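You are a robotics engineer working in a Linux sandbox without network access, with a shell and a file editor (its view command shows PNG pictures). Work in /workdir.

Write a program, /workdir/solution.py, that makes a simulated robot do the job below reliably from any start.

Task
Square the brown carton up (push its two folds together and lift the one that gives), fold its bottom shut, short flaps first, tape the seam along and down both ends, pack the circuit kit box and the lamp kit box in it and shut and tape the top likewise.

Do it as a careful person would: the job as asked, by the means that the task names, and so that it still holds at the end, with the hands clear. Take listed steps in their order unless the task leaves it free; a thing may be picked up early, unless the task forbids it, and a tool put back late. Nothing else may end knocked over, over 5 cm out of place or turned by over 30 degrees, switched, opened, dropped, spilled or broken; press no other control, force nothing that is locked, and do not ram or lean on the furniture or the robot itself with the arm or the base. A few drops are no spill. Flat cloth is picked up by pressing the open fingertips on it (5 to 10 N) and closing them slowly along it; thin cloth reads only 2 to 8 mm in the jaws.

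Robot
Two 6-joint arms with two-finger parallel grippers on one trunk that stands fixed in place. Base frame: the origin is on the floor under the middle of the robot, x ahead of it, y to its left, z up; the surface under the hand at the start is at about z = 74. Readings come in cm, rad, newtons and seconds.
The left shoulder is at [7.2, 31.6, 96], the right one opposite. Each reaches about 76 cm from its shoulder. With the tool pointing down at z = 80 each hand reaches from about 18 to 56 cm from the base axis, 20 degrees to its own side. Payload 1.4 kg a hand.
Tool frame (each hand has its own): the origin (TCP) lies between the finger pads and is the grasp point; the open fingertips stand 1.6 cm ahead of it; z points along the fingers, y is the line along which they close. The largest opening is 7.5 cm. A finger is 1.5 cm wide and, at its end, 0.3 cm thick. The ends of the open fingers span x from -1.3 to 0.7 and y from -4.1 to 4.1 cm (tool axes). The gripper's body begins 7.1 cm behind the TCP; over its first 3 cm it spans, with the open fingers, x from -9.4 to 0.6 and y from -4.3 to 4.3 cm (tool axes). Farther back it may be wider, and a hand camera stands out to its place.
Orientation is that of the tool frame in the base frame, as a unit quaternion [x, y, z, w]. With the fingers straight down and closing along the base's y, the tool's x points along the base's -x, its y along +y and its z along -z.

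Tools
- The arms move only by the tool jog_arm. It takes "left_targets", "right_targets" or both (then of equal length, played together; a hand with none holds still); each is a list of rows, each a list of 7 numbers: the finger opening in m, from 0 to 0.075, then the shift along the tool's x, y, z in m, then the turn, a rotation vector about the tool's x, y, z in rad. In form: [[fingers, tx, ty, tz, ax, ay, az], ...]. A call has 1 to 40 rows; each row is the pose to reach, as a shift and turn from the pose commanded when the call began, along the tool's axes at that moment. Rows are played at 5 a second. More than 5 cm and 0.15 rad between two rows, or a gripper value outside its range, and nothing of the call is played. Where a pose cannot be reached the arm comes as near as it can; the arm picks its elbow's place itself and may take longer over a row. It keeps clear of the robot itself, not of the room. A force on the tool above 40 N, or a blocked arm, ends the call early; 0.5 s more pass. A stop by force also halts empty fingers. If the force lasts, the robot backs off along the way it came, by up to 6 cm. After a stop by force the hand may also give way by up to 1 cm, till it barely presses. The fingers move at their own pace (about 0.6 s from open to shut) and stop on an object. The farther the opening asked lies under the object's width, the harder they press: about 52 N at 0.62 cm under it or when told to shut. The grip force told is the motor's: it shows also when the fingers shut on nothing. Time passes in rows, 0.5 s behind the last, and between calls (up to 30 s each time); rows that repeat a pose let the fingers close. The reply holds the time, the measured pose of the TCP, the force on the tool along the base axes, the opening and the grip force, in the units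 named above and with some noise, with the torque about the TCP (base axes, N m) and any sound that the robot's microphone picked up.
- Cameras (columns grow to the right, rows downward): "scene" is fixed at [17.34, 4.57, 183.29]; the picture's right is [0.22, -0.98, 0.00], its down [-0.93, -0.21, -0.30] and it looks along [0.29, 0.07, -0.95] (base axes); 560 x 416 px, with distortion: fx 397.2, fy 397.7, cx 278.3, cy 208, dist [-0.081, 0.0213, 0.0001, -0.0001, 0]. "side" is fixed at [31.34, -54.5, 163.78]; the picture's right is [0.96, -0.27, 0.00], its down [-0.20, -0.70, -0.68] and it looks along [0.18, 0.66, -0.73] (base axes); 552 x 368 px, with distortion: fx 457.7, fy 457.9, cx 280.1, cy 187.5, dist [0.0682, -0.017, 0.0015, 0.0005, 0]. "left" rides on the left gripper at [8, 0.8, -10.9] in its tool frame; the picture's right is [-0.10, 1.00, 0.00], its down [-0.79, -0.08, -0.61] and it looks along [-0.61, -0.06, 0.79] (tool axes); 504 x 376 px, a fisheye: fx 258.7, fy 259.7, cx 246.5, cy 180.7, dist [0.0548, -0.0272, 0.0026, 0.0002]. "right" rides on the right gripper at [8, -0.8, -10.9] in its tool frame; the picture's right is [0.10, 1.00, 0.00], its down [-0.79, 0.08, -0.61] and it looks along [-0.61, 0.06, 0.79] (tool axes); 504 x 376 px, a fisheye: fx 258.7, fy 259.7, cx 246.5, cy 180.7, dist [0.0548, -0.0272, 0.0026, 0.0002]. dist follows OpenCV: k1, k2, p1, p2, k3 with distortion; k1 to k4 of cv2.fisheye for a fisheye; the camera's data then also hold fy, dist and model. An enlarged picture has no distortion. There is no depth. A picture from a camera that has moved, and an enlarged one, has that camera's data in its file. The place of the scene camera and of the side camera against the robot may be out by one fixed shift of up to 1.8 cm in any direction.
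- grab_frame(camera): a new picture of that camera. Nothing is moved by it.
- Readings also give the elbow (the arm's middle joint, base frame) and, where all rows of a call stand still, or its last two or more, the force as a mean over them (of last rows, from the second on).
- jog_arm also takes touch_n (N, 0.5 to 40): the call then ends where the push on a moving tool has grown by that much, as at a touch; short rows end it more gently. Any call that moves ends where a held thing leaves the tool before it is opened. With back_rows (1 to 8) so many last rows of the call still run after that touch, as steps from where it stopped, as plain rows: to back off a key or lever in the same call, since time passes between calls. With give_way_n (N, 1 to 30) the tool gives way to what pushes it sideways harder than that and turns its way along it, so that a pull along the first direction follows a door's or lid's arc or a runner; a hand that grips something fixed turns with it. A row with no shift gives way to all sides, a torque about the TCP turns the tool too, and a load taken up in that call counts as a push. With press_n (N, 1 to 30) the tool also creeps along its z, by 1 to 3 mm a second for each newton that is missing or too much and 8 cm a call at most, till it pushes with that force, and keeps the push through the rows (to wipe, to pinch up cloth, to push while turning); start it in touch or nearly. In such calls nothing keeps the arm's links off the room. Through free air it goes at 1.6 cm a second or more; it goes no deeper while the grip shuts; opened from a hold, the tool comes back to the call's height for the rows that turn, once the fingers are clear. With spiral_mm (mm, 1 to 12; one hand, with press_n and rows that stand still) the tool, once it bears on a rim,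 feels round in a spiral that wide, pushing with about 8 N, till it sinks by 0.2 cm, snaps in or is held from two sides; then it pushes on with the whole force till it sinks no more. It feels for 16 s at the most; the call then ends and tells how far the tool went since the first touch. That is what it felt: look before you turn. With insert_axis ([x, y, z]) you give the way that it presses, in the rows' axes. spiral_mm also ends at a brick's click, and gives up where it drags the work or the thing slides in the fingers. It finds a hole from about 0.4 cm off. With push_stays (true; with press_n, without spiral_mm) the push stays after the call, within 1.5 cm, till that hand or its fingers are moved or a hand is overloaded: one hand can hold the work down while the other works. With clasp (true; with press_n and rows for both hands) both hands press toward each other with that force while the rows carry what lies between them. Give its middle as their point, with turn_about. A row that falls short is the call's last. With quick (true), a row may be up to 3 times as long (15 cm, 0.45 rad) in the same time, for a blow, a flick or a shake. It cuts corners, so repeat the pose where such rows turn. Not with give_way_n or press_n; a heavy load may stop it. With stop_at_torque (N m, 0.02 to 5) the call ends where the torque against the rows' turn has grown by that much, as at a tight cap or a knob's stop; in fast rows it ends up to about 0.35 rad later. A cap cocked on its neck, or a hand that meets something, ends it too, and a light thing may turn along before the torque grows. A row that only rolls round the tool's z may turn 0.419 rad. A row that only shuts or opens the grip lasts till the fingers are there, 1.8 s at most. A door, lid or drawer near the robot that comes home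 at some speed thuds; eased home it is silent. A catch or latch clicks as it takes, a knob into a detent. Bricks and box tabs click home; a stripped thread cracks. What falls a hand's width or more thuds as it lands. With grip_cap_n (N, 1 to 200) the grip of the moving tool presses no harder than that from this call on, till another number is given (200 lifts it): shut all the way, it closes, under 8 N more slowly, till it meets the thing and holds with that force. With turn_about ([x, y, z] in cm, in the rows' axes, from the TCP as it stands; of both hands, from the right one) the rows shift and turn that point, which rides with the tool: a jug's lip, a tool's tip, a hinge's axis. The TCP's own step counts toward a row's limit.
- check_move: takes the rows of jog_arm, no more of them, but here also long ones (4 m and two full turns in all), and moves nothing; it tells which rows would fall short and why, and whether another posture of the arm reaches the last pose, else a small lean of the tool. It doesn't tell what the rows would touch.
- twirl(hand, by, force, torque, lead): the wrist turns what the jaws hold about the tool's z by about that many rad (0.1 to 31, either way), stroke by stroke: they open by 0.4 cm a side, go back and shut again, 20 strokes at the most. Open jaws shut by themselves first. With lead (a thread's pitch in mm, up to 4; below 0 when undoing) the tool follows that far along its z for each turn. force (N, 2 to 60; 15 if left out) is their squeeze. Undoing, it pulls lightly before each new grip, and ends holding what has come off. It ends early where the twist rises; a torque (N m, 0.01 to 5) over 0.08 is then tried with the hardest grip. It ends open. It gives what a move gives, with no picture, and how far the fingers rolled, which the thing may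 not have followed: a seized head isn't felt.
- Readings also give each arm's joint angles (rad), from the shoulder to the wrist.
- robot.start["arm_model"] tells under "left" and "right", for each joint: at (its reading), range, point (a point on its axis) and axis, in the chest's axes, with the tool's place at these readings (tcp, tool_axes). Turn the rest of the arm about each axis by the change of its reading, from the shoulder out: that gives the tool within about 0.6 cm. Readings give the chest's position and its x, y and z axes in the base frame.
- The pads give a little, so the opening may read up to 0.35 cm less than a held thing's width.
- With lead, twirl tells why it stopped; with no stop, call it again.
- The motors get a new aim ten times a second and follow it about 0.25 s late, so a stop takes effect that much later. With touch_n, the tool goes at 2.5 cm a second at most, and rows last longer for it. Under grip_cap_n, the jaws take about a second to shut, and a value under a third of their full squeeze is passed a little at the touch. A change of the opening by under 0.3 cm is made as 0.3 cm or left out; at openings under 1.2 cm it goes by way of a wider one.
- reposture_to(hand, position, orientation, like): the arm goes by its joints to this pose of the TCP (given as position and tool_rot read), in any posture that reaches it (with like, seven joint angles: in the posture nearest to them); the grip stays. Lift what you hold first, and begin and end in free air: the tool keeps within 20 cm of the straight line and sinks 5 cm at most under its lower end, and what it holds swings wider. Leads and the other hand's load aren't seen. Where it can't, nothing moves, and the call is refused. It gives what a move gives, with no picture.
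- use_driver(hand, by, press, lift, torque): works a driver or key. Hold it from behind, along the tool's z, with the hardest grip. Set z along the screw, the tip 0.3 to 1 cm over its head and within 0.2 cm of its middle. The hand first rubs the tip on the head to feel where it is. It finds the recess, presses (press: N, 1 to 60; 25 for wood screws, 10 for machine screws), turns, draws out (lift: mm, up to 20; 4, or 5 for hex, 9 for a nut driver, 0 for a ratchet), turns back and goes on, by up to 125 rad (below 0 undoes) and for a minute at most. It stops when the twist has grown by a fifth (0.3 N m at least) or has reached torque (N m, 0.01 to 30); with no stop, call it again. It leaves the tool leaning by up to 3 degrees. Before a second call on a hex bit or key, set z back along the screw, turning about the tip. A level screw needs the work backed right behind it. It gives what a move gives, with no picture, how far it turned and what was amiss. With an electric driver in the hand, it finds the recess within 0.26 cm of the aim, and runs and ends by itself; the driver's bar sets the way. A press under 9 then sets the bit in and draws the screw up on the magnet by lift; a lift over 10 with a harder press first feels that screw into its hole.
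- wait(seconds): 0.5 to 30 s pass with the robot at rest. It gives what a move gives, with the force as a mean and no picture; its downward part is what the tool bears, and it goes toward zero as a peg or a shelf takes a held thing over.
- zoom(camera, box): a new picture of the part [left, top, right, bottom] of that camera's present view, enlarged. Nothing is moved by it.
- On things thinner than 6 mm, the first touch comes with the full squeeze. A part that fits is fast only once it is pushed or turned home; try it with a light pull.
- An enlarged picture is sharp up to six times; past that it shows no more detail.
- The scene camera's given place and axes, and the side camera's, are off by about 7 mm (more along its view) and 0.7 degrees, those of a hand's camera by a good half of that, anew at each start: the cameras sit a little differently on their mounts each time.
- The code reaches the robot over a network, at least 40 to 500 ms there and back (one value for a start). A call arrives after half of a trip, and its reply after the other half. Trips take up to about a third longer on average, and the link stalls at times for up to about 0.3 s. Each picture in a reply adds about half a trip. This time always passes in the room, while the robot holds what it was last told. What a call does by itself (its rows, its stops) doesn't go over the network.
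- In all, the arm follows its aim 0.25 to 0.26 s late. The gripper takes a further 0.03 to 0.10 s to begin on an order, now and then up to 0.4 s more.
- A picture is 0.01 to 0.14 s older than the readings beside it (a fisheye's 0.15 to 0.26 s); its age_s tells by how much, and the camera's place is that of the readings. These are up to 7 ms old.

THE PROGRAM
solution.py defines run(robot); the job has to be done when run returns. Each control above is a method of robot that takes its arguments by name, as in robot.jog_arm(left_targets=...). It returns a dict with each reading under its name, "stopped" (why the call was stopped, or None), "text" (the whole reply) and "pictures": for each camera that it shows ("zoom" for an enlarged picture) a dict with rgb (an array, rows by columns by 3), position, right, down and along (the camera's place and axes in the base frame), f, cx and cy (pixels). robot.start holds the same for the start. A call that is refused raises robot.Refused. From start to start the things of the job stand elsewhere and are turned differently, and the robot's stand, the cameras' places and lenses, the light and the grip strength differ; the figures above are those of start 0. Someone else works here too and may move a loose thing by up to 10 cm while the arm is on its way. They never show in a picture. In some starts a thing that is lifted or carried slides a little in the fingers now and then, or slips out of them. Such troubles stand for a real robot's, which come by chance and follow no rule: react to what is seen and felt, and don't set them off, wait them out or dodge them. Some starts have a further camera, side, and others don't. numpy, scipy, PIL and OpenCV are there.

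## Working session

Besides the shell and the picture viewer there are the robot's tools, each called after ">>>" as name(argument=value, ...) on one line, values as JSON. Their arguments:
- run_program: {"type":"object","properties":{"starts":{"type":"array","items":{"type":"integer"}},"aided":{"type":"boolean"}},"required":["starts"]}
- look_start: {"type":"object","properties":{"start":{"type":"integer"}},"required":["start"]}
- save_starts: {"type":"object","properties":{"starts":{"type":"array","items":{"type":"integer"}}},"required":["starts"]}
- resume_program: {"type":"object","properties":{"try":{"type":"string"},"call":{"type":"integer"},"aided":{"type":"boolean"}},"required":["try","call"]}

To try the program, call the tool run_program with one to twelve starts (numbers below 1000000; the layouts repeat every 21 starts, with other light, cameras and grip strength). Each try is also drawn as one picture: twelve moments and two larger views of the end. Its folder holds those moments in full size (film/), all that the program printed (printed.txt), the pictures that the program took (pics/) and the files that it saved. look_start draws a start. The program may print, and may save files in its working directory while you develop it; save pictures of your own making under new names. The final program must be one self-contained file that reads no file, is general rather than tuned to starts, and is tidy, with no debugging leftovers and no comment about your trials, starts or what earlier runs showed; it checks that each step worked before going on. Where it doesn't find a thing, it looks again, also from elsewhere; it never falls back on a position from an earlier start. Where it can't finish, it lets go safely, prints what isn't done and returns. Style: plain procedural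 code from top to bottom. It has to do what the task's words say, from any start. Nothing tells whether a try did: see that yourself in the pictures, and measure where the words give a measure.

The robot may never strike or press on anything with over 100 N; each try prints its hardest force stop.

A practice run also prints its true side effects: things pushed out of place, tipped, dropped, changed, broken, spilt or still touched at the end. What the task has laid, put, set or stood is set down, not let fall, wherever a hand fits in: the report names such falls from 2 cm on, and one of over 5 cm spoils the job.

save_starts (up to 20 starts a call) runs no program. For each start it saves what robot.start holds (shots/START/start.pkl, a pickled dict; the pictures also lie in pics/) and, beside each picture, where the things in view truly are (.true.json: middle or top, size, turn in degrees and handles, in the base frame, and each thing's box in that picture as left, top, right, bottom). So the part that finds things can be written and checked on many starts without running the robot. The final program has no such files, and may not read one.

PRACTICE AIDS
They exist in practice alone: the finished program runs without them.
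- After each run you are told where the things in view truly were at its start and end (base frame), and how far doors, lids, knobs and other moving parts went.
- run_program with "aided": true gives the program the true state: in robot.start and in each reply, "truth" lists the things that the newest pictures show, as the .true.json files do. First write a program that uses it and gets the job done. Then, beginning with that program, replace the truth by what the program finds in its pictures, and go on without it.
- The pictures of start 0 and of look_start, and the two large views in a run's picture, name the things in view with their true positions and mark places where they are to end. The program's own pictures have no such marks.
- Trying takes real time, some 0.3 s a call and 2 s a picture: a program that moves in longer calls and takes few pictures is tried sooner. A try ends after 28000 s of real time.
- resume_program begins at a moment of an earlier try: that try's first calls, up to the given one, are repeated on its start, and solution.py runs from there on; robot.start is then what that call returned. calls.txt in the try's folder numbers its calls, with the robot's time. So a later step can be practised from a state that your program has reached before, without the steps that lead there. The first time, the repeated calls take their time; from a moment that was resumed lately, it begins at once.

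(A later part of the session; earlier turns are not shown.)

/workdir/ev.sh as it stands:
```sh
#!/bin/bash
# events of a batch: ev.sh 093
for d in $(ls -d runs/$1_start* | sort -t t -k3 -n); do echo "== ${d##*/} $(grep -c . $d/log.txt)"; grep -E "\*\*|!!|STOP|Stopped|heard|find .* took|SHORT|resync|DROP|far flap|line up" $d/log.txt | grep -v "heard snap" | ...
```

>>> run_program(starts=[52,53,54,55,56,57,58,59,60,61,62], aided=true)

```text
start 52: the program ran to its end; ended at 1033 s after 528 calls; force stops 1, the hardest at 40 N; side effects: none; picture: runs/107_start52/film.png
truly, at the start (base frame, cm): brown carton middle [49.7, 2.6, 74.2], turned -82.0 degrees; circuit kit box middle [64.0, 23.0, 77.2], turned 174.0 degrees; brown carton inside top [45.3, 2.0, 81.8], turned -82.0 degrees; lamp kit box middle [50.5, 36.1, 77.2], turned 179.0 degrees; brown carton left bottom flap middle [40.8, 4.9, 74.8], turned to 0.0 degrees (shut 90.0, open 0.0); brown carton left wall middle [49.2, 6.1, 74.8], turned to 2.0 degrees (shut 90.0, open 0.0); brown carton right bottom flap middle [43.9, -16.9, 74.4], turned to -0.0 degrees (shut 90.0, open 0.0); brown carton front bottom flap middle [40.9, 1.3, 74.2], turned to 0.0 degrees (shut 90.0, open 0.0); brown carton back bottom flap middle [43.0, -13.5, 75.1], turned to 0.0 degrees (shut 90.0, open 0.0); brown carton left top flap middle [57.6, 7.3, 74.8], turned to 0.0 degrees (shut 90.0, open 0.0); brown carton front top flap middle [58.5, 3.9, 74.2], turned to 0.0 degrees (shut 90.0, open 0.0); brown carton right wall middle [52.3, -15.7, 74.4], turned to 2.0 degrees (shut 90.0, open 0.0); brown carton back wall middle [51.8, -12.2, 75.1], turned to 178.0 degrees (shut 90.0, open 0.0); red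 tape gun middle [66.0, -37.6, 76.9], turned -3.0 degrees
truly, at the end (base frame, cm): brown carton middle [44.5, -8.5, 79.2], turned 3.0 degrees; circuit kit box middle [43.3, -13.7, 78.0], turned 5.0 degrees; brown carton inside top [44.9, -16.1, 74.8], turned 3.0 degrees; lamp kit box middle [44.0, -21.3, 78.0], turned 3.0 degrees; brown carton left top flap middle [37.7, -16.4, 83.9], turned to 90.0 degrees (shut 90.0, open 0.0); brown carton back wall middle [45.6, -23.8, 79.2], turned to 91.4 degrees (shut 90.0, open 0.0); brown carton back top flap middle [45.4, -20.0, 84.3], turned to 90.0 degrees (shut 90.0, open 0.0); brown carton left wall middle [33.9, -16.7, 79.2], turned to 88.6 degrees (shut 90.0, open 0.0); brown carton left bottom flap middle [37.7, -16.4, 74.5], turned to 89.7 degrees (shut 90.0, open 0.0); brown carton back bottom flap middle [45.4, -20.0, 74.2], turned to 90.0 degrees (shut 90.0, open 0.0); brown carton front top flap middle [44.7, -12.3, 84.3], turned to 90.3 degrees (shut 90.0, open 0.0); brown carton right top flap middle [52.4, -15.9, 83.9], turned to 90.0 degrees (shut 90.0, open 0.0)
truly, parts that move: brown carton left bottom flap turns from 90 (shut) to 0 (open) degrees: 0 at the start, 0 to 125 on the way, 89.7 at the end; brown carton left wall turns from 90 (shut) to 0 (open) degrees: 2 at the start, 2 to 135 on the way, 88.6 at the end; brown carton right bottom flap turns from 90 (shut) to 0 (open) degrees: -0 at the start, -0.1 to 122.3 on the way, 89.7 at the end; brown carton front bottom flap turns from 90 (shut) to 0 (open) degrees: 0 at the start, 0 to 90.3 on the way, 90 at the end; brown carton back bottom flap turns from 90 (shut) to 0 (open) degrees: 0 at the start, -1.7 to 90.3 on the way, 90 at the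 end; brown carton left top flap turns from 90 (shut) to 0 (open) degrees: 0 at the start, -0.6 to 103.3 on the way, 90 at the end; brown carton front top flap turns from 90 (shut) to 0 (open) degrees: 0 at the start, -2.4 to 90.3 on the way, 90.3 at the end; brown carton right wall turns from 90 (shut) to 0 (open) degrees: 2 at the start, 2 to 135 on the way, 88.6 at the end

start 53: the program ran to its end; ended at 879 s after 555 calls; force stops 0; side effects: none; picture: runs/107_start53/film.png
truly, at the start (base frame, cm): circuit kit box middle [38.2, 38.4, 77.2], turned 106.0 degrees; brown carton inside top [48.4, 8.0, 81.8], turned -87.0 degrees; lamp kit box middle [48.8, 43.9, 77.2], turned 90.0 degrees; red tape gun middle [47.9, -25.8, 76.9], turned -13.0 degrees; brown carton right bottom flap middle [45.2, -10.6, 74.4], turned to -0.0 degrees (shut 90.0, open 0.0); brown carton back bottom flap middle [44.7, -7.1, 75.1], turned to 0.0 degrees (shut 90.0, open 0.0); scrap tray middle [51.5, -63.0, 75.5], turned -90.0 degrees; brown carton right wall middle [53.7, -10.2, 74.4], turned to 2.0 degrees (shut 90.0, open 0.0); brown carton back wall middle [53.6, -6.7, 75.1], turned to 178.0 degrees (shut 90.0, open 0.0)
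truly, at the end (base frame, cm): brown carton middle [33.0, -3.6, 79.2], turned 85.0 degrees; circuit kit box middle [33.6, 41.4, 77.2], turned 179.0 degrees; brown carton inside top [40.7, -4.3, 74.8], turned 85.0 degrees; lamp kit box middle [48.8, 43.9, 77.2], turned 90.0 degrees; brown carton left top flap middle [39.6, -15.4, 87.7], turned to 0.1 degrees (shut 90.0, open 0.0); scrap tray middle [51.5, -63.0, 75.5], turned -90.0 degrees; red tape gun middle [47.9, -25.6, 76.9], turned -13.0 degrees; brown carton left wall middle [39.6, -15.4, 79.2], turned to 89.9 degrees (shut 90.0, open 0.0); buzzer middle [51.5, -82.0, 89.2], turned -90.0 degrees
truly, parts that move: brown carton right bottom flap turns from 90 (shut) to 0 (open) degrees: -0 at the start, -0.2 to 121.2 on the way, 89.9 at the end; brown carton back bottom flap turns from 90 (shut) to 0 (open) degrees: 0 at the start, -1.7 to 90.3 on the way, 89.9 at the end; brown carton right wall turns from 90 (shut) to 0 (open) degrees: 2 at the start, 2 to 135.1 on the way, 89.9 at the end; brown carton back wall turns from 90 (shut) to 0 (open) degrees: 178 at the start, 45 to 178 on the way, 90.1 at the end; brown carton left bottom flap turns from 90 (shut) to 0 (open) degrees: 0 at the start, 0 to 124.2 on the way, 89.9 at the end; brown carton front bottom flap turns from 90 (shut) to 0 (open) degrees: 0 at the start, -1.8 to 90.3 on the way, 90.2 at the end; brown carton left wall turns from 90 (shut) to 0 (open) degrees: 2 at the start, 2 to 135.1 on the way, 89.9 at the end; brown carton right top flap turns from 90 (shut) to 0 (open) degrees: -0 at the start, -0.1 to -0 on the way, -0 at the end
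Stopped: the kit boxes could not be packed. Not done: pack the kit boxes, fold the top shut, tape the top.

start 54: the program crashed; ended at 25 s after 26 calls; force stops 0; side effects: none; picture: runs/107_start54/film.png
truly, at the start (base frame, cm): circuit kit box middle [46.3, 26.7, 77.2], turned 0.0 degrees; brown carton inside top [46.0, 10.9, 81.8], turned -106.0 degrees; lamp kit box middle [38.3, 41.5, 77.2], turned -58.0 degrees; brown carton back bottom flap middle [37.5, -2.2, 75.1], turned to 0.0 degrees (shut 90.0, open 0.0); brown carton back wall middle [46.0, -4.7, 75.1], turned to 178.0 degrees (shut 90.0, open 0.0); brown carton front bottom flap middle [41.7, 12.2, 74.2], turned to 0.0 degrees (shut 90.0, open 0.0); brown carton left bottom flap middle [43.1, 15.5, 74.8], turned to 0.0 degrees (shut 90.0, open 0.0); brown carton back top flap middle [54.5, -7.2, 75.1], turned to 0.0 degrees (shut 90.0, open 0.0); brown carton left wall middle [51.3, 13.1, 74.8], turned to 2.0 degrees (shut 90.0, open 0.0); red tape gun middle [45.9, -27.6, 76.9], turned 20.0 degrees; brown carton front top flap middle [58.8, 7.2, 74.2], turned to 0.0 degrees (shut 90.0, open 0.0); brown carton left top flap middle [59.4, 10.6, 74.8], turned to 0.0 degrees (shut 90.0, open 0.0)
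truly, at the end (base frame, cm): circuit kit box middle [46.3, 26.7, 77.2], turned 0.0 degrees; brown carton inside top [46.0, 10.9, 81.8], turned -106.0 degrees; lamp kit box middle [38.3, 41.5, 77.2], turned -58.0 degrees; red tape gun middle [45.9, -27.6, 76.9], turned 20.0 degrees; scrap tray middle [51.5, -63.0, 75.5], turned -90.0 degrees; brown carton left bottom flap middle [43.1, 15.5, 74.8], turned to 0.0 degrees (shut 90.0, open 0.0); buzzer middle [51.5, -82.0, 89.2], turned -90.0 degrees
truly, parts that move: brown carton back bottom flap turns from 90 (shut) to 0 (open) degrees: 0 at the start, 0 to 0 on the way, 0 at the end; brown carton back wall turns from 90 (shut) to 0 (open) degrees: 178 at the start, 178 to 178 on the way, 178 at the end; brown carton front bottom flap turns from 90 (shut) to 0 (open) degrees: 0 at the start, 0 to 0 on the way, 0 at the end; brown carton left bottom flap turns from 90 (shut) to 0 (open) degrees: 0 at the start, 0 to 0 on the way, 0 at the end; brown carton back top flap turns from 90 (shut) to 0 (open) degrees: 0 at the start, 0 to 0 on the way, 0 at the end; brown carton left wall turns from 90 (shut) to 0 (open) degrees: 2 at the start, 2 to 2 on the way, 2 at the end; brown carton front top flap turns from 90 (shut) to 0 (open) degrees: 0 at the start, 0 to 0 on the way, 0 at the end; brown carton left top flap turns from 90 (shut) to 0 (open) degrees: 0 at the start, 0 to 0 on the way, 0 at the end
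Traceback (most recent call last):
  File "solution.py", line 2168, in run
    try: _run(robot)
         ~~~~^^^^^^^
  File "solution.py", line 2157, in run
    steps[0][1]()
    ~~~~~~~~~~~^^
  File "solution.py", line 898, in calibrate
    _calibrate(); print(f"[{S['n']}] calibrated", *(f1(np.degrees(ARM[h]["zero"])) for h in HANDS), *map(f1, PLACE.values()))
    ~~~~~~~~~~^^
  File "solution.py", line 803, in calibrate
    pictures.append(look("scene", find(name)[:3, 3], 26 if name == "carton" else 16))
                                  ~~~~^^^^^^
  File "solution.py", line 889, in find
    n = S["n"]; old = PLACE.get(name); T = _find(name, hands)
                                           ~~~~~^^^^^^^^^^^^^
  File "solution.py", line 768, in find
    guess = search(pictures + [look()], shape, yaws)
  File "solution.py", line 550, in search
    views = {colour: sum(top_view(p, colour, 0.7 * faces[..., 2].max()) for p in pictures) for colour, faces in shape.items()}
                     ~~~^^^^^^^^^^^^^^^^^^^^^^^^^^^^^^^^^^^^^^^^^^^^^^^^^^^^^^^^^^^^^^^^^^
  File "solution.py", line 550, in <genexpr>
    views = {colour: sum(top_view(p, colour, 0.7 * faces[..., 2].max()) for p in pictures) for colour, faces in shape.items()}
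                         ~~~~~~~~^^^^^^^^^^^^^^^^^^^^^^^^^^^^^^^^^^^^^^
  File "solution.py", line 545, in top_view
    return sample(picture, colour, np.dstack([GRID, np.full(GRID.shape[:2], TABLE + height)]))
  File "solution.py", line 541, in sample
    return cv2.remap(likeness(picture, colour), project(picture, points).astype(np.float32), None, cv2.INTER_LINEAR)
                     ~~~~~~~~^^^^^^^^^^^^^^^^^
  File "solution.py", line 532, in likeness
    x = chroma(picture) - np.float32(TINT[picture["camera"]] + GREEN)
                                     ~~~~^^^^^^^^^^^^^^^^^^^
KeyError: 'left'

start 55: the program ran to its end; ended at 848 s after 411 calls; force stops 0; side effects: none; picture: runs/107_start55/film.png
truly, at the start (base frame, cm): circuit kit box middle [49.5, 23.0, 77.2], turned 2.0 degrees; brown carton inside top [42.5, 4.5, 81.8], turned -90.0 degrees; lamp kit box middle [50.4, 36.1, 77.2], turned 103.0 degrees; red tape gun middle [50.4, -34.6, 76.9], turned 10.0 degrees; brown carton right bottom flap middle [38.5, -14.0, 74.4], turned to -0.0 degrees (shut 90.0, open 0.0); brown carton back bottom flap middle [38.1, -10.5, 75.1], turned to 0.0 degrees (shut 90.0, open 0.0); brown carton right wall middle [47.0, -14.0, 74.4], turned to 2.0 degrees (shut 90.0, open 0.0); brown carton back wall middle [47.0, -10.5, 75.1], turned to 178.0 degrees (shut 90.0, open 0.0); brown carton back top flap middle [55.9, -10.5, 75.1], turned to 0.0 degrees (shut 90.0, open 0.0)
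truly, at the end (base frame, cm): brown carton middle [40.3, -3.6, 79.2], turned 16.0 degrees; circuit kit box middle [40.9, -9.2, 78.0], turned -160.0 degrees; brown carton inside top [42.5, -11.0, 74.8], turned 16.0 degrees; lamp kit box middle [43.0, -16.1, 78.0], turned 16.0 degrees; red tape gun middle [50.5, -34.9, 76.9], turned 10.0 degrees; brown carton left top flap middle [35.5, -13.0, 83.9], turned to 90.0 degrees (shut 90.0, open 0.0); brown carton left wall middle [31.8, -14.1, 79.2], turned to 89.2 degrees (shut 90.0, open 0.0); brown carton back wall middle [44.8, -18.3, 79.2], turned to 90.8 degrees (shut 90.0, open 0.0); brown carton back top flap middle [43.7, -14.6, 84.3], turned to 90.0 degrees (shut 90.0, open 0.0); brown carton left bottom flap middle [35.5, -13.0, 74.5], turned to 89.7 degrees (shut 90.0, open 0.0); scrap tray middle [56.5, -68.0, 75.5], turned -90.0 degrees
truly, parts that move: brown carton right bottom flap turns from 90 (shut) to 0 (open) degrees: -0 at the start, -0 to 125.4 on the way, 89.7 at the end; brown carton back bottom flap turns from 90 (shut) to 0 (open) degrees: 0 at the start, -2.1 to 90.3 on the way, 90 at the end; brown carton right wall turns from 90 (shut) to 0 (open) degrees: 2 at the start, 2 to 135 on the way, 89.2 at the end; brown carton back wall turns from 90 (shut) to 0 (open) degrees: 178 at the start, 45 to 178 on the way, 90.8 at the end; brown carton back top flap turns from 90 (shut) to 0 (open) degrees: 0 at the start, -1.1 to 90.3 on the way, 90 at the end; brown carton front bottom flap turns from 90 (shut) to 0 (open) degrees: 0 at the start, -0.5 to 90.3 on the way, 90 at the end; brown carton left bottom flap turns from 90 (shut) to 0 (open) degrees: 0 at the start, 0 to 124.1 on the way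, 89.7 at the end; brown carton left wall turns from 90 (shut) to 0 (open) degrees: 2 at the start, 2 to 135 on the way, 89.2 at the end

start 56: the program ran to its end; ended at 1192 s after 584 calls; force stops 0; side effects: none; picture: runs/107_start56/film.png
truly, at the start (base frame, cm): brown carton middle [53.0, -17.0, 74.2], turned -114.0 degrees; circuit kit box middle [65.9, 0.2, 77.2], turned -42.0 degrees; brown carton inside top [48.9, -15.2, 81.8], turned -114.0 degrees; lamp kit box middle [78.3, 13.1, 77.2], turned -180.0 degrees; red tape gun middle [36.8, -47.4, 76.9], turned -24.0 degrees; brown carton right bottom flap middle [37.7, -30.6, 74.4], turned to -0.0 degrees (shut 90.0, open 0.0); brown carton back bottom flap middle [38.8, -27.2, 75.1], turned to 0.0 degrees (shut 90.0, open 0.0); scrap tray middle [9.5, -70.4, 75.5], turned -135.0 degrees; brown carton back wall middle [46.9, -30.8, 75.1], turned to 178.0 degrees (shut 90.0, open 0.0); brown carton back top flap middle [55.1, -34.3, 75.1], turned to 0.0 degrees (shut 90.0, open 0.0)
truly, at the end (base frame, cm): brown carton middle [45.4, -8.4, 79.2], turned 1.0 degrees; circuit kit box middle [47.2, -13.1, 78.0], turned 1.0 degrees; brown carton inside top [45.6, -16.0, 74.8], turned 1.0 degrees; lamp kit box middle [47.8, -21.1, 78.0], turned -179.0 degrees; red tape gun middle [37.7, -48.0, 76.9], turned -24.0 degrees; scrap tray middle [9.5, -70.4, 75.5], turned -135.0 degrees; brown carton left top flap middle [38.5, -16.1, 83.9], turned to 90.0 degrees (shut 90.0, open 0.0); brown carton back wall middle [46.4, -23.7, 79.2], turned to 92.4 degrees (shut 90.0, open 0.0); brown carton back top flap middle [46.3, -19.9, 84.3], turned to 90.1 degrees (shut 90.0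, open 0.0); brown carton left wall middle [34.7, -16.3, 79.2], turned to 87.6 degrees (shut 90.0, open 0.0); brown carton left bottom flap middle [38.5, -16.1, 74.5], turned to 89.7 degrees (shut 90.0, open 0.0); brown carton back bottom flap middle [46.3, -19.9, 74.2], turned to 90.0 degrees (shut 90.0, open 0.0); brown carton front top flap middle [45.5, -12.2, 84.3], turned to 90.3 degrees (shut 90.0, open 0.0)
truly, parts that move: brown carton right bottom flap turns from 90 (shut) to 0 (open) degrees: -0 at the start, -0.1 to 119.5 on the way, 89.7 at the end; brown carton back bottom flap turns from 90 (shut) to 0 (open) degrees: 0 at the start, -1.7 to 90.3 on the way, 90 at the end; brown carton back wall turns from 90 (shut) to 0 (open) degrees: 178 at the start, 45 to 178 on the way, 92.4 at the end; brown carton back top flap turns from 90 (shut) to 0 (open) degrees: 0 at the start, -0.2 to 90.3 on the way, 90.1 at the end; brown carton front bottom flap turns from 90 (shut) to 0 (open) degrees: 0 at the start, 0 to 90.3 on the way, 90 at the end; brown carton left bottom flap turns from 90 (shut) to 0 (open) degrees: 0 at the start, 0 to 126.3 on the way, 89.7 at the end; brown carton left wall turns from 90 (shut) to 0 (open) degrees: 2 at the start, 2 to 135.1 on the way, 87.6 at the end; brown carton front top flap turns from 90 (shut) to 0 (open) degrees: 0 at the start, -2.8 to 90.3 on the way, 90.3 at the end

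start 57: the program ran to its end; ended at 782 s after 467 calls; force stops 1, the hardest at 40 N; side effects: none; picture: runs/107_start57/film.png
truly, at the start (base frame, cm): brown carton middle [48.8, 8.7, 74.2], turned -94.0 degrees; circuit kit box middle [54.5, 28.0, 77.2], turned 2.0 degrees; brown carton inside top [44.3, 8.9, 81.8], turned -94.0 degrees; lamp kit box middle [48.9, 42.4, 77.2], turned 40.0 degrees; brown carton back bottom flap middle [39.0, -5.7, 75.1], turned to 0.0 degrees (shut 90.0, open 0.0); brown carton right bottom flap middle [39.1, -9.3, 74.4], turned to -0.0 degrees (shut 90.0, open 0.0); brown carton front bottom flap middle [39.9, 9.2, 74.2], turned to 0.0 degrees (shut 90.0, open 0.0); brown carton back wall middle [47.8, -6.3, 75.1], turned to 178.0 degrees (shut 90.0, open 0.0); brown carton left bottom flap middle [40.5, 12.7, 74.8], turned to 0.0 degrees (shut 90.0, open 0.0); brown carton right wall middle [47.6, -9.8, 74.4], turned to 2.0 degrees (shut 90.0, open 0.0); brown carton left wall middle [49.0, 12.2, 74.8], turned to 2.0 degrees (shut 90.0, open 0.0); brown carton back top flap middle [56.7, -6.9, 75.1], turned to 0.0 degrees (shut 90.0, open 0.0); brown carton right top flap middle [56.1, -10.4, 74.4], turned to -0.0 degrees (shut 90.0, open 0.0); brown carton front top flap middle [57.6, 8.1, 74.2], turned to 0.0 degrees (shut 90.0, open 0.0); brown carton left top flap middle [57.5, 11.6, 74.8], turned to 0.0 degrees (shut 90.0, open 0.0); red tape gun middle [55.4, -29.6, 76.9], turned 10.0 degrees
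truly, at the end (base frame, cm): brown carton middle [43.6, 16.0, 74.2], turned -72.0 degrees; circuit kit box middle [45.7, 54.7, 77.2], turned 7.0 degrees; brown carton inside top [39.3, 14.6, 81.8], turned -72.0 degrees; lamp kit box middle [48.8, 42.9, 77.2], turned 16.0 degrees; brown carton left bottom flap middle [34.4, 16.7, 74.8], turned to -0.0 degrees (shut 90.0, open 0.0); brown carton left wall middle [42.5, 19.4, 74.8], turned to 2.0 degrees (shut 90.0, open 0.0); red tape gun middle [55.4, -29.6, 76.9], turned 10.0 degrees; brown carton front bottom flap middle [35.1, 13.2, 74.2], turned to 0.2 degrees (shut 90.0, open 0.0)
truly, parts that move: brown carton back bottom flap turns from 90 (shut) to 0 (open) degrees: 0 at the start, 0 to 0.6 on the way, 0.4 at the end; brown carton right bottom flap turns from 90 (shut) to 0 (open) degrees: -0 at the start, -0.1 to 0.1 on the way, -0.1 at the end; brown carton front bottom flap turns from 90 (shut) to 0 (open) degrees: 0 at the start, -0.1 to 0.2 on the way, 0.2 at the end; brown carton back wall turns from 90 (shut) to 0 (open) degrees: 178 at the start, 178 to 178 on the way, 178 at the end; brown carton left bottom flap turns from 90 (shut) to 0 (open) degrees: 0 at the start, -0.1 to 0.5 on the way, -0 at the end; brown carton right wall turns from 90 (shut) to 0 (open) degrees: 2 at the start, 2 to 2 on the way, 2 at the end; brown carton left wall turns from 90 (shut) to 0 (open) degrees: 2 at the start, 2 to 2.1 on the way, 2 at the end; brown carton back top flap turns from 90 (shut) to 0 (open) degrees: 0 at the start, 0 to 0.6 on the way, 0.4 at the end
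Stopped: the carton did not open. Not done: square the carton up, stand it bottom up, fold the bottom shut, tape the bottom, pack the kit boxes, fold the top shut, tape the top.

start 58: the program ran to its end; ended at 1074 s after 510 calls; force stops 0; side effects: none; picture: runs/107_start58/film.png
truly, at the start (base frame, cm): brown carton middle [48.1, -17.2, 74.2], turned -117.0 degrees; circuit kit box middle [67.2, -8.7, 77.2], turned -42.0 degrees; brown carton inside top [44.1, -15.2, 81.8], turned -117.0 degrees; lamp kit box middle [73.8, 2.8, 77.2], turned 123.0 degrees; brown carton back bottom flap middle [33.3, -26.5, 75.1], turned to 0.0 degrees (shut 90.0, open 0.0); brown carton right bottom flap middle [32.1, -29.8, 74.4], turned to -0.0 degrees (shut 90.0, open 0.0); brown carton back wall middle [41.2, -30.5, 75.1], turned to 178.0 degrees (shut 90.0, open 0.0); brown carton front bottom flap middle [40.2, -13.1, 74.2], turned to 0.0 degrees (shut 90.0, open 0.0); brown carton left bottom flap middle [42.2, -10.2, 74.8], turned to 0.0 degrees (shut 90.0, open 0.0); brown carton left wall middle [49.7, -14.1, 74.8], turned to 2.0 degrees (shut 90.0, open 0.0); brown carton back top flap middle [49.1, -34.6, 75.1], turned to 0.0 degrees (shut 90.0, open 0.0); brown carton front top flap middle [56.0, -21.3, 74.2], turned to 0.0 degrees (shut 90.0, open 0.0); brown carton left top flap middle [57.2, -18.0, 74.8], turned to 0.0 degrees (shut 90.0, open 0.0); red tape gun middle [34.3, -50.8, 76.9], turned -15.0 degrees
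truly, at the end (base frame, cm): brown carton middle [47.0, -9.9, 79.2], turned 0.0 degrees; circuit kit box middle [48.6, -15.0, 78.0], turned -1.0 degrees; brown carton inside top [47.0, -17.5, 74.8], turned 0.0 degrees; lamp kit box middle [48.3, -22.6, 78.0], turned -179.0 degrees; red tape gun middle [34.4, -50.7, 76.9], turned -15.0 degrees; brown carton left top flap middle [39.7, -17.6, 83.9], turned to 90.0 degrees (shut 90.0, open 0.0); brown carton back wall middle [47.2, -25.2, 79.2], turned to 90.6 degrees (shut 90.0, open 0.0); brown carton left wall middle [35.9, -17.6, 79.2], turned to 89.4 degrees (shut 90.0, open 0.0); brown carton back top flap middle [47.2, -21.4, 84.3], turned to 90.1 degrees (shut 90.0, open 0.0); scrap tray middle [9.5, -77.4, 75.5], turned -135.0 degrees; brown carton left bottom flap middle [39.7, -17.6, 74.5], turned to 89.7 degrees (shut 90.0, open 0.0); brown carton back bottom flap middle [47.2, -21.4, 74.2], turned to 90.0 degrees (shut 90.0, open 0.0); brown carton front top flap middle [47.0, -13.7, 84.3], turned to 90.3 degrees (shut 90.0, open 0.0); brown carton right top flap middle [54.5, -17.5, 83.9], turned to 90.0 degrees (shut 90.0, open 0.0)
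truly, parts that move: brown carton back bottom flap turns from 90 (shut) to 0 (open) degrees: 0 at the start, -1.7 to 90.3 on the way, 90 at the end; brown carton right bottom flap turns from 90 (shut) to 0 (open) degrees: -0 at the start, -0.1 to 126.6 on the way, 89.7 at the end; brown carton back wall turns from 90 (shut) to 0 (open) degrees: 178 at the start, 45 to 178 on the way, 90.6 at the end; brown carton front bottom flap turns from 90 (shut) to 0 (open) degrees: 0 at the start, -1.9 to 90.3 on the way, 90 at the end; brown carton left bottom flap turns from 90 (shut) to 0 (open) degrees: 0 at the start, 0 to 127.3 on the way, 89.7 at the end; brown carton left wall turns from 90 (shut) to 0 (open) degrees: 2 at the start, 2 to 135 on the way, 89.4 at the end; brown carton back top flap turns from 90 (shut) to 0 (open) degrees: 0 at the start, -0.4 to 90.3 on the way, 90.1 at the end; brown carton front top flap turns from 90 (shut) to 0 (open) degrees: 0 at the start, -4.8 to 90.3 on the way, 90.3 at the end

start 59: the program ran to its end; ended at 672 s after 380 calls; force stops 0; side effects: none; picture: runs/107_start59/film.png
truly, at the start (base frame, cm): brown carton middle [51.4, -2.8, 74.2], turned -110.0 degrees; circuit kit box middle [51.2, 17.5, 77.2], turned -10.0 degrees; brown carton inside top [47.2, -1.2, 81.8], turned -110.0 degrees; lamp kit box middle [61.5, 29.9, 77.2], turned 146.0 degrees; brown carton back bottom flap middle [37.9, -13.8, 75.1], turned to 0.0 degrees (shut 90.0, open 0.0); brown carton front bottom flap middle [43.0, 0.3, 74.2], turned to 0.0 degrees (shut 90.0, open 0.0); brown carton back wall middle [46.2, -16.8, 75.1], turned to 178.0 degrees (shut 90.0, open 0.0); brown carton left bottom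 flap middle [44.6, 3.5, 74.8], turned to 0.0 degrees (shut 90.0, open 0.0); brown carton left wall middle [52.6, 0.5, 74.8], turned to 2.0 degrees (shut 90.0, open 0.0); brown carton back top flap middle [54.5, -19.9, 75.1], turned to 0.0 degrees (shut 90.0, open 0.0); brown carton front top flap middle [59.7, -5.8, 74.2], turned to 0.0 degrees (shut 90.0, open 0.0); brown carton left top flap middle [60.6, -2.4, 74.8], turned to 0.0 degrees (shut 90.0, open 0.0); red tape gun middle [55.3, -38.6, 76.9], turned 15.0 degrees
truly, at the end (base frame, cm): brown carton middle [36.9, -1.1, 79.2], turned 83.0 degrees; circuit kit box middle [47.8, -3.2, 78.0], turned -99.0 degrees; brown carton inside top [44.5, -2.1, 74.8], turned 83.0 degrees; lamp kit box middle [61.5, 29.9, 77.2], turned 146.0 degrees; brown carton left top flap middle [43.1, -13.0, 87.7], turned to 0.0 degrees (shut 90.0, open 0.0); red tape gun middle [55.6, -38.9, 76.9], turned 15.0 degrees; brown carton left wall middle [43.1, -13.0, 79.2], turned to 88.7 degrees (shut 90.0, open 0.0)
truly, parts that move: brown carton back bottom flap turns from 90 (shut) to 0 (open) degrees: 0 at the start, -1.7 to 90.3 on the way, 90 at the end; brown carton front bottom flap turns from 90 (shut) to 0 (open) degrees: 0 at the start, -2 to 90.3 on the way, 90.2 at the end; brown carton back wall turns from 90 (shut) to 0 (open) degrees: 178 at the start, 45 to 178 on the way, 91.3 at the end; brown carton left bottom flap turns from 90 (shut) to 0 (open) degrees: 0 at the start, 0 to 126 on the way, 89.9 at the end; brown carton left wall turns from 90 (shut) to 0 (open) degrees: 2 at the start, 2 to 135 on the way, 88.7 at the end; brown carton back top flap turns from 90 (shut) to 0 (open) degrees: 0 at the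 start, -0.4 to 6.8 on the way, -0.1 at the end; brown carton front top flap turns from 90 (shut) to 0 (open) degrees: 0 at the start, -2.5 to 3 on the way, -0.4 at the end; brown carton left top flap turns from 90 (shut) to 0 (open) degrees: 0 at the start, 0 to 0 on the way, 0 at the end
Stopped: the kit boxes could not be packed. Not done: pack the kit boxes, fold the top shut, tape the top.

start 60: the program ran to its end; ended at 1737 s after 807 calls; force stops 4, the hardest at 48 N; side effects: none; picture: runs/107_start60/film.png
truly, at the start (base frame, cm): circuit kit box middle [41.7, 37.4, 77.2], turned -15.0 degrees; brown carton inside top [44.0, 19.7, 81.8], turned -124.0 degrees; lamp kit box middle [47.3, 52.9, 77.2], turned -13.0 degrees; brown carton right bottom flap middle [30.4, 6.5, 74.4], turned to -0.0 degrees (shut 90.0, open 0.0); brown carton back bottom flap middle [32.0, 9.7, 75.1], turned to 0.0 degrees (shut 90.0, open 0.0); brown carton right wall middle [37.5, 1.8, 74.4], turned to 2.0 degrees (shut 90.0, open 0.0); brown carton back wall middle [39.4, 4.7, 75.1], turned to 178.0 degrees (shut 90.0, open 0.0); brown carton right top flap middle [44.5, -2.9, 74.4], turned to -0.0 degrees (shut 90.0, open 0.0); brown carton back top flap middle [46.8, -0.2, 75.1], turned to 0.0 degrees (shut 90.0, open 0.0); brown carton front bottom flap middle [40.3, 22.1, 74.2], turned to 0.0 degrees (shut 90.0, open 0.0); brown carton left bottom flap middle [42.6, 24.8, 74.8], turned to 0.0 degrees (shut 90.0, open 0.0); brown carton left wall middle [49.7, 20.1, 74.8], turned to 2.0 degrees (shut 90.0, open 0.0); brown carton front top flap middle [55.1, 12.3, 74.2], turned to 0.0 degrees (shut 90.0, open 0.0); brown carton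 left top flap middle [56.7, 15.4, 74.8], turned to 0.0 degrees (shut 90.0, open 0.0); red tape gun middle [53.3, -19.6, 76.9], turned 31.0 degrees
truly, at the end (base frame, cm): brown carton middle [37.4, 0.9, 79.2], turned 26.0 degrees; circuit kit box middle [41.8, -11.2, 78.0], turned -154.0 degrees; brown carton inside top [40.8, -6.0, 74.8], turned 26.0 degrees; lamp kit box middle [39.0, -4.9, 78.0], turned -149.0 degrees; scrap tray middle [51.5, -58.0, 75.5], turned -90.0 degrees; buzzer middle [51.5, -77.0, 89.2], turned -90.0 degrees; brown carton left wall middle [30.7, -10.9, 79.2], turned to 90.2 degrees (shut 90.0, open 0.0); brown carton left top flap middle [34.1, -9.3, 83.9], turned to 90.0 degrees (shut 90.0, open 0.0); red tier middle [51.5, -77.0, 86.6], turned -90.0 degrees; amber tier middle [51.5, -77.0, 83.0], turned -90.0 degrees; brown carton back wall middle [44.0, -13.0, 79.2], turned to 89.8 degrees (shut 90.0, open 0.0); brown carton back top flap middle [42.4, -9.5, 84.3], turned to 89.9 degrees (shut 90.0, open 0.0); green tier middle [51.5, -77.0, 79.4], turned -90.0 degrees
truly, parts that move: brown carton right bottom flap turns from 90 (shut) to 0 (open) degrees: -0 at the start, -0 to 121.3 on the way, 89.7 at the end; brown carton back bottom flap turns from 90 (shut) to 0 (open) degrees: 0 at the start, -3.3 to 90.3 on the way, 90 at the end; brown carton right wall turns from 90 (shut) to 0 (open) degrees: 2 at the start, 2 to 135.1 on the way, 90.2 at the end; brown carton back wall turns from 90 (shut) to 0 (open) degrees: 178 at the start, 45 to 178 on the way, 89.8 at the end; brown carton right top flap turns from 90 (shut) to 0 (open) degrees: -0 at the start, -0.1 to 108.5 on the way, 90 at the end; brown carton back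 top flap turns from 90 (shut) to 0 (open) degrees: 0 at the start, -0.1 to 90.3 on the way, 89.9 at the end; brown carton front bottom flap turns from 90 (shut) to 0 (open) degrees: 0 at the start, -0.2 to 90.3 on the way, 90 at the end; brown carton left bottom flap turns from 90 (shut) to 0 (open) degrees: 0 at the start, 0 to 124.5 on the way, 89.7 at the end

start 61: the program ran to its end; ended at 200 s after 97 calls; force stops 2, the hardest at 44 N; side effects: scrap tray was pushed out of place; picture: runs/107_start61/film.png
truly, at the start (base frame, cm): brown carton middle [49.9, -0.8, 74.2], turned -91.0 degrees; circuit kit box middle [52.8, 17.5, 77.2], turned -11.0 degrees; brown carton inside top [45.4, -0.8, 81.8], turned -91.0 degrees; lamp kit box middle [46.7, 32.1, 77.2], turned -36.0 degrees; brown carton right bottom flap middle [41.2, -19.2, 74.4], turned to -0.0 degrees (shut 90.0, open 0.0); brown carton back bottom flap middle [40.9, -15.7, 75.1], turned to 0.0 degrees (shut 90.0, open 0.0); red tape gun middle [57.6, -34.8, 76.9], turned 24.0 degrees; brown carton back wall middle [49.8, -15.8, 75.1], turned to 178.0 degrees (shut 90.0, open 0.0)
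truly, at the end (base frame, cm): brown carton middle [44.1, -47.0, 74.2], turned -58.0 degrees; circuit kit box middle [40.4, -27.1, 77.2], turned -55.0 degrees; brown carton inside top [40.3, -49.4, 81.8], turned -58.0 degrees; lamp kit box middle [46.7, 32.1, 77.2], turned -36.0 degrees; brown carton left bottom flap middle [35.0, -48.5, 74.8], turned to 0.0 degrees (shut 90.0, open 0.0); brown carton front bottom flap middle [36.5, -51.7, 74.2], turned to 0.0 degrees (shut 90.0, open 0.0); brown carton left wall middle [42.2, -44.0, 74.8], turned to 2.0 degrees (shut 90.0, open 0.0); brown carton back bottom flap middle [44.5, -64.4, 75.1], turned to 0.0 degrees (shut 90.0, open 0.0); brown carton left top flap middle [49.4, -39.5, 74.8], turned to 0.1 degrees (shut 90.0, open 0.0); brown carton front top flap middle [51.6, -42.3, 74.2], turned to 0.2 degrees (shut 90.0, open 0.0); brown carton back wall middle [52.0, -59.7, 75.1], turned to 178.0 degrees (shut 90.0, open 0.0); brown carton back top flap middle [59.5, -55.0, 75.1], turned to 0.1 degrees (shut 90.0, open 0.0)
truly, parts that move: brown carton right bottom flap turns from 90 (shut) to 0 (open) degrees: -0 at the start, -0 to -0 on the way, -0 at the end; brown carton back bottom flap turns from 90 (shut) to 0 (open) degrees: 0 at the start, 0 to 0 on the way, 0 at the end; brown carton back wall turns from 90 (shut) to 0 (open) degrees: 178 at the start, 178 to 178 on the way, 178 at the end; brown carton front bottom flap turns from 90 (shut) to 0 (open) degrees: 0 at the start, 0 to 0 on the way, 0 at the end; brown carton left bottom flap turns from 90 (shut) to 0 (open) degrees: 0 at the start, 0 to 0 on the way, 0 at the end; brown carton back top flap turns from 90 (shut) to 0 (open) degrees: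 0 at the start, 0 to 0.1 on the way, 0.1 at the end; brown carton left wall turns from 90 (shut) to 0 (open) degrees: 2 at the start, 2 to 2 on the way, 2 at the end; brown carton front top flap turns from 90 (shut) to 0 (open) degrees: 0 at the start, 0 to 0.2 on the way, 0.2 at the end
Stopped: the kit boxes could not be set aside. Not done: square the carton up, stand it bottom up, fold the bottom shut, tape the bottom, pack the kit boxes, fold the top shut, tape the top.

start 62: the program ran to its end; ended at 196 s after 119 calls; force stops 0; side effects: none; picture: runs/107_start62/film.png
truly, at the start (base frame, cm): circuit kit box middle [59.6, 29.6, 77.2], turned 12.0 degrees; brown carton inside top [47.1, 9.4, 81.8], turned -99.0 degrees; lamp kit box middle [44.2, 47.2, 77.2], turned -91.0 degrees; brown carton back bottom flap middle [40.5, -4.7, 75.1], turned to 0.0 degrees (shut 90.0, open 0.0); brown carton right bottom flap middle [40.3, -8.2, 74.4], turned to -0.0 degrees (shut 90.0, open 0.0); brown carton front bottom flap middle [42.8, 10.1, 74.2], turned to 0.0 degrees (shut 90.0, open 0.0); brown carton back wall middle [49.3, -6.1, 75.1], turned to 178.0 degrees (shut 90.0, open 0.0); brown carton left bottom flap middle [43.7, 13.5, 74.8], turned to 0.0 degrees (shut 90.0, open 0.0); brown carton left wall middle [52.1, 12.2, 74.8], turned to 2.0 degrees (shut 90.0, open 0.0); brown carton back top flap middle [58.0, -7.4, 75.1], turned to 0.0 degrees (shut 90.0, open 0.0); brown carton front top flap middle [60.3, 7.4, 74.2], turned to 0.0 degrees (shut 90.0, open 0.0); brown carton left top flap middle [60.5, 10.9, 74.8], turned to 0.0 degrees (shut 90.0, open 0.0); red tape gun middle [56.6, -28.1, 76.9], turned 25.0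 degrees
truly, at the end (base frame, cm): brown carton middle [48.0, 9.3, 74.2], turned -93.0 degrees; circuit kit box middle [59.9, 29.6, 77.2], turned 12.0 degrees; brown carton inside top [43.6, 9.5, 81.8], turned -93.0 degrees; lamp kit box middle [44.2, 47.2, 77.2], turned -91.0 degrees
truly, parts that move: brown carton back bottom flap turns from 90 (shut) to 0 (open) degrees: 0 at the start, 0 to 0.1 on the way, 0.1 at the end; brown carton right bottom flap turns from 90 (shut) to 0 (open) degrees: -0 at the start, -0.1 to -0 on the way, -0.1 at the end; brown carton front bottom flap turns from 90 (shut) to 0 (open) degrees: 0 at the start, 0 to 0.1 on the way, 0.1 at the end; brown carton back wall turns from 90 (shut) to 0 (open) degrees: 178 at the start, 178 to 178 on the way, 178 at the end; brown carton left bottom flap turns from 90 (shut) to 0 (open) degrees: 0 at the start, 0 to 0 on the way, 0 at the end; brown carton left wall turns from 90 (shut) to 0 (open) degrees: 2 at the start, 2 to 2.1 on the way, 2 at the end; brown carton back top flap turns from 90 (shut) to 0 (open) degrees: 0 at the start, 0 to 0.1 on the way, 0.1 at the end; brown carton front top flap turns from 90 (shut) to 0 (open) degrees: 0 at the start, 0 to 0.1 on the way, 0 at the end
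Stopped: the kit boxes could not be set aside. Not done: square the carton up, stand it bottom up, fold the bottom shut, tape the bottom, pack the kit boxes, fold the top shut, tape the top.
```

```bash
cd /workdir && ls && wc -l src/*.py && ./ev.sh 107 2>&1 | head -150
```

```text
all.sh
ba1.py
ba2.py
ba3.py
ba4.py
ba5.py
dry.py
e101.py
e104.py
e106.py
e43.py
e44.py
e45.py
e46.py
e47.py
e48.py
e49.py
e50.py
e51.py
e52.py
e53.py
e54.py
e60.py
e61.py
e62.py
e63.py
e64.py
ev.sh
last.sh
lay.py
lay2.py
lay3.py
layouts.pkl
lg.sh
map.py
mk.sh
mont.py
none.py
old
packs.py
pics
rect.py
runs
s1.py
sheet.py
shots
solution.py
squeezes.py
src
start0
strips.py
sub.py
t1.py
t2.py
t3.py
tapes.py
top.py
tr.py
v
   114 src/dev.py
   166 src/fold.py
   233 src/kin.py
   171 src/kits.py
   183 src/motion.py
   248 src/pack.py
   413 src/sight.py
   234 src/square.py
   122 src/steps.py
   278 src/tape.py
  2162 total
== 107_start52 331
[139] STOP stopped in row 15 (left hand): the force on the tool passed its limit at 40 N (the readings are from after the stop); t
resync left 0.0,0.0,0.0
resync right 0.0,0.0,0.0
[187] ** carton tipped
== 107_start53 372
[248] ** tape gun slid in hand 1.2,0.6,-0.1 tilt 93
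[261] ** tape gun slid in hand -1.1,-0.8,0.1 tilt 5
line up 45.1,-5.7,-166.4 margin -18 12
[414] find circuit kit box took 6 calls 33.2,41.7,-0.8 -> 33.2,41.7,-0.8
[425] find circuit kit box took 6 calls 33.2,41.7,-0.8 -> 33.2,41.7,-0.7
[436] find circuit kit box took 6 calls 33.2,41.7,-0.7 -> 33.2,41.7,-0.7
[447] find circuit kit box took 6 calls 33.2,41.7,-0.7 -> 33.2,41.7,-0.8
[458] find circuit kit box took 6 calls 33.2,41.7,-0.8 -> 33.2,41.7,-0.8
== 107_start54 1
== 107_start55 283
[285] ** circuit kit box moved 1.0,0.1,0.0 tilt 0
== 107_start56 404
[266] ** circuit kit box moved 6.4,4.3,-0.1 tilt 0
[272] find circuit kit box took 3 calls 68.6,20.9,42.1 -> 75.0,25.3,42.0
[434] ** tape gun slid in hand 1.2,-0.3,-0.6 tilt 95
!! [462] right margin 10.8 clear 0.2 [-16.  -6. 153.  53.  77.  14.]
!! [463] right margin 10.5 clear 0.2 [-16.  -5. 153.  51.  77.  16.]
[465] SHORT right 2 of 3 an: row 2 (row 2: the arm would meet the robot's body; short by 0.4 cm and 0.07 rad)
resync right -0.0,0.0,0.1
!! resync refused
== 107_start57 141
[223] find carton took 3 calls 47.4,6.2,-69.3 -> 45.1,12.6,-68.2
[326] find carton took 3 calls 47.6,5.7,-69.9 -> 45.3,12.0,-69.1
[423] STOP stopped in row 4 (left hand): the force on the tool passed its limit at 40 N (the readings are from after the stop); th
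resync left 0.0,0.0,0.0
resync right 0.0,0.0,0.0
Stopped: the carton did not open. Not done: square the carton up, stand it bottom up, fold the bottom shut, tape the bottom, pack 
== 107_start58 327
[52] ** circuit kit box moved 1.5,1.1,0.1 tilt 0
!! [110] right margin -1.4 clear 17.4 [-11.  38.  48.  89.  47. -78.]
!! [113] right margin 0.7 clear 15.8 [-11.  39.  42.  87.  47. -79.]
[159] find tape gun took 6 calls 46.4,-60.8,-15.6 -> 46.3,-60.8,-15.6
[215] ** tape gun slid in hand -0.5,-0.9,-0.8 tilt 91
[226] ** tape gun slid in hand 0.6,0.8,1.0 tilt 1
[276] ** lamp kit box moved 1.7,0.6,0.0 tilt 0
[331] ** circuit kit box moved 1.7,-0.3,0.0 tilt 0
== 107_start59 274
Stopped: the kit boxes could not be packed. Not done: pack the kit boxes, fold the top shut, tape the top.
== 107_start60 576
[99] STOP stopped in row 4 (right hand): the arm was blocked; the commanded pose is now the measured one
resync left 0.0,0.0,0.0
resync right 0.0,0.0,0.0
!! [161] left margin 19.5 clear 0.1 [  9.  68.  59.  56. -41.   3.]
!! [162] left margin 22.0 clear 0.1 [  8.  67.  62.  54. -41.   2.]
!! [163] left margin -8.6 clear 0.4 [ 14.  81.  14.  93. -40.  10.]
!! [165] right margin -17.6 clear 11.1 [ 52.  75.  13.  69. -21.  80.]
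[166] STOP stopped in row 3 (right hand): the force on the tool passed its limit at 40 N (the readings are from after the stop); t
== 107_start61 46
[50] ** circuit kit box moved 0.6,2.1,0.0 tilt 0
[51] STOP stopped in row 35 (right hand): the force on the tool passed its limit at 44 N (the readings are from after the stop); t
resync right 0.0,0.0,0.0
[53] ** circuit kit box slid in hand 0.5,-0.0,-2.1 tilt 14
[53] STOP stopped in row 22 (right hand): the force on the tool passed its limit at 40 N (the readings are from after the stop); t
resync right 0.0,0.0,0.0
[61] find circuit kit box took 3 calls 36.0,-39.0,-66.7 -> 39.9,-27.1,-54.8
Stopped: the kit boxes could not be set aside. Not done: square the carton up, stand it bottom up, fold the bottom shut, tape the 
== 107_start62 47
Stopped: the kit boxes could not be set aside. Not done: square the carton up, stand it bottom up, fold the bottom shut, tape the 
```

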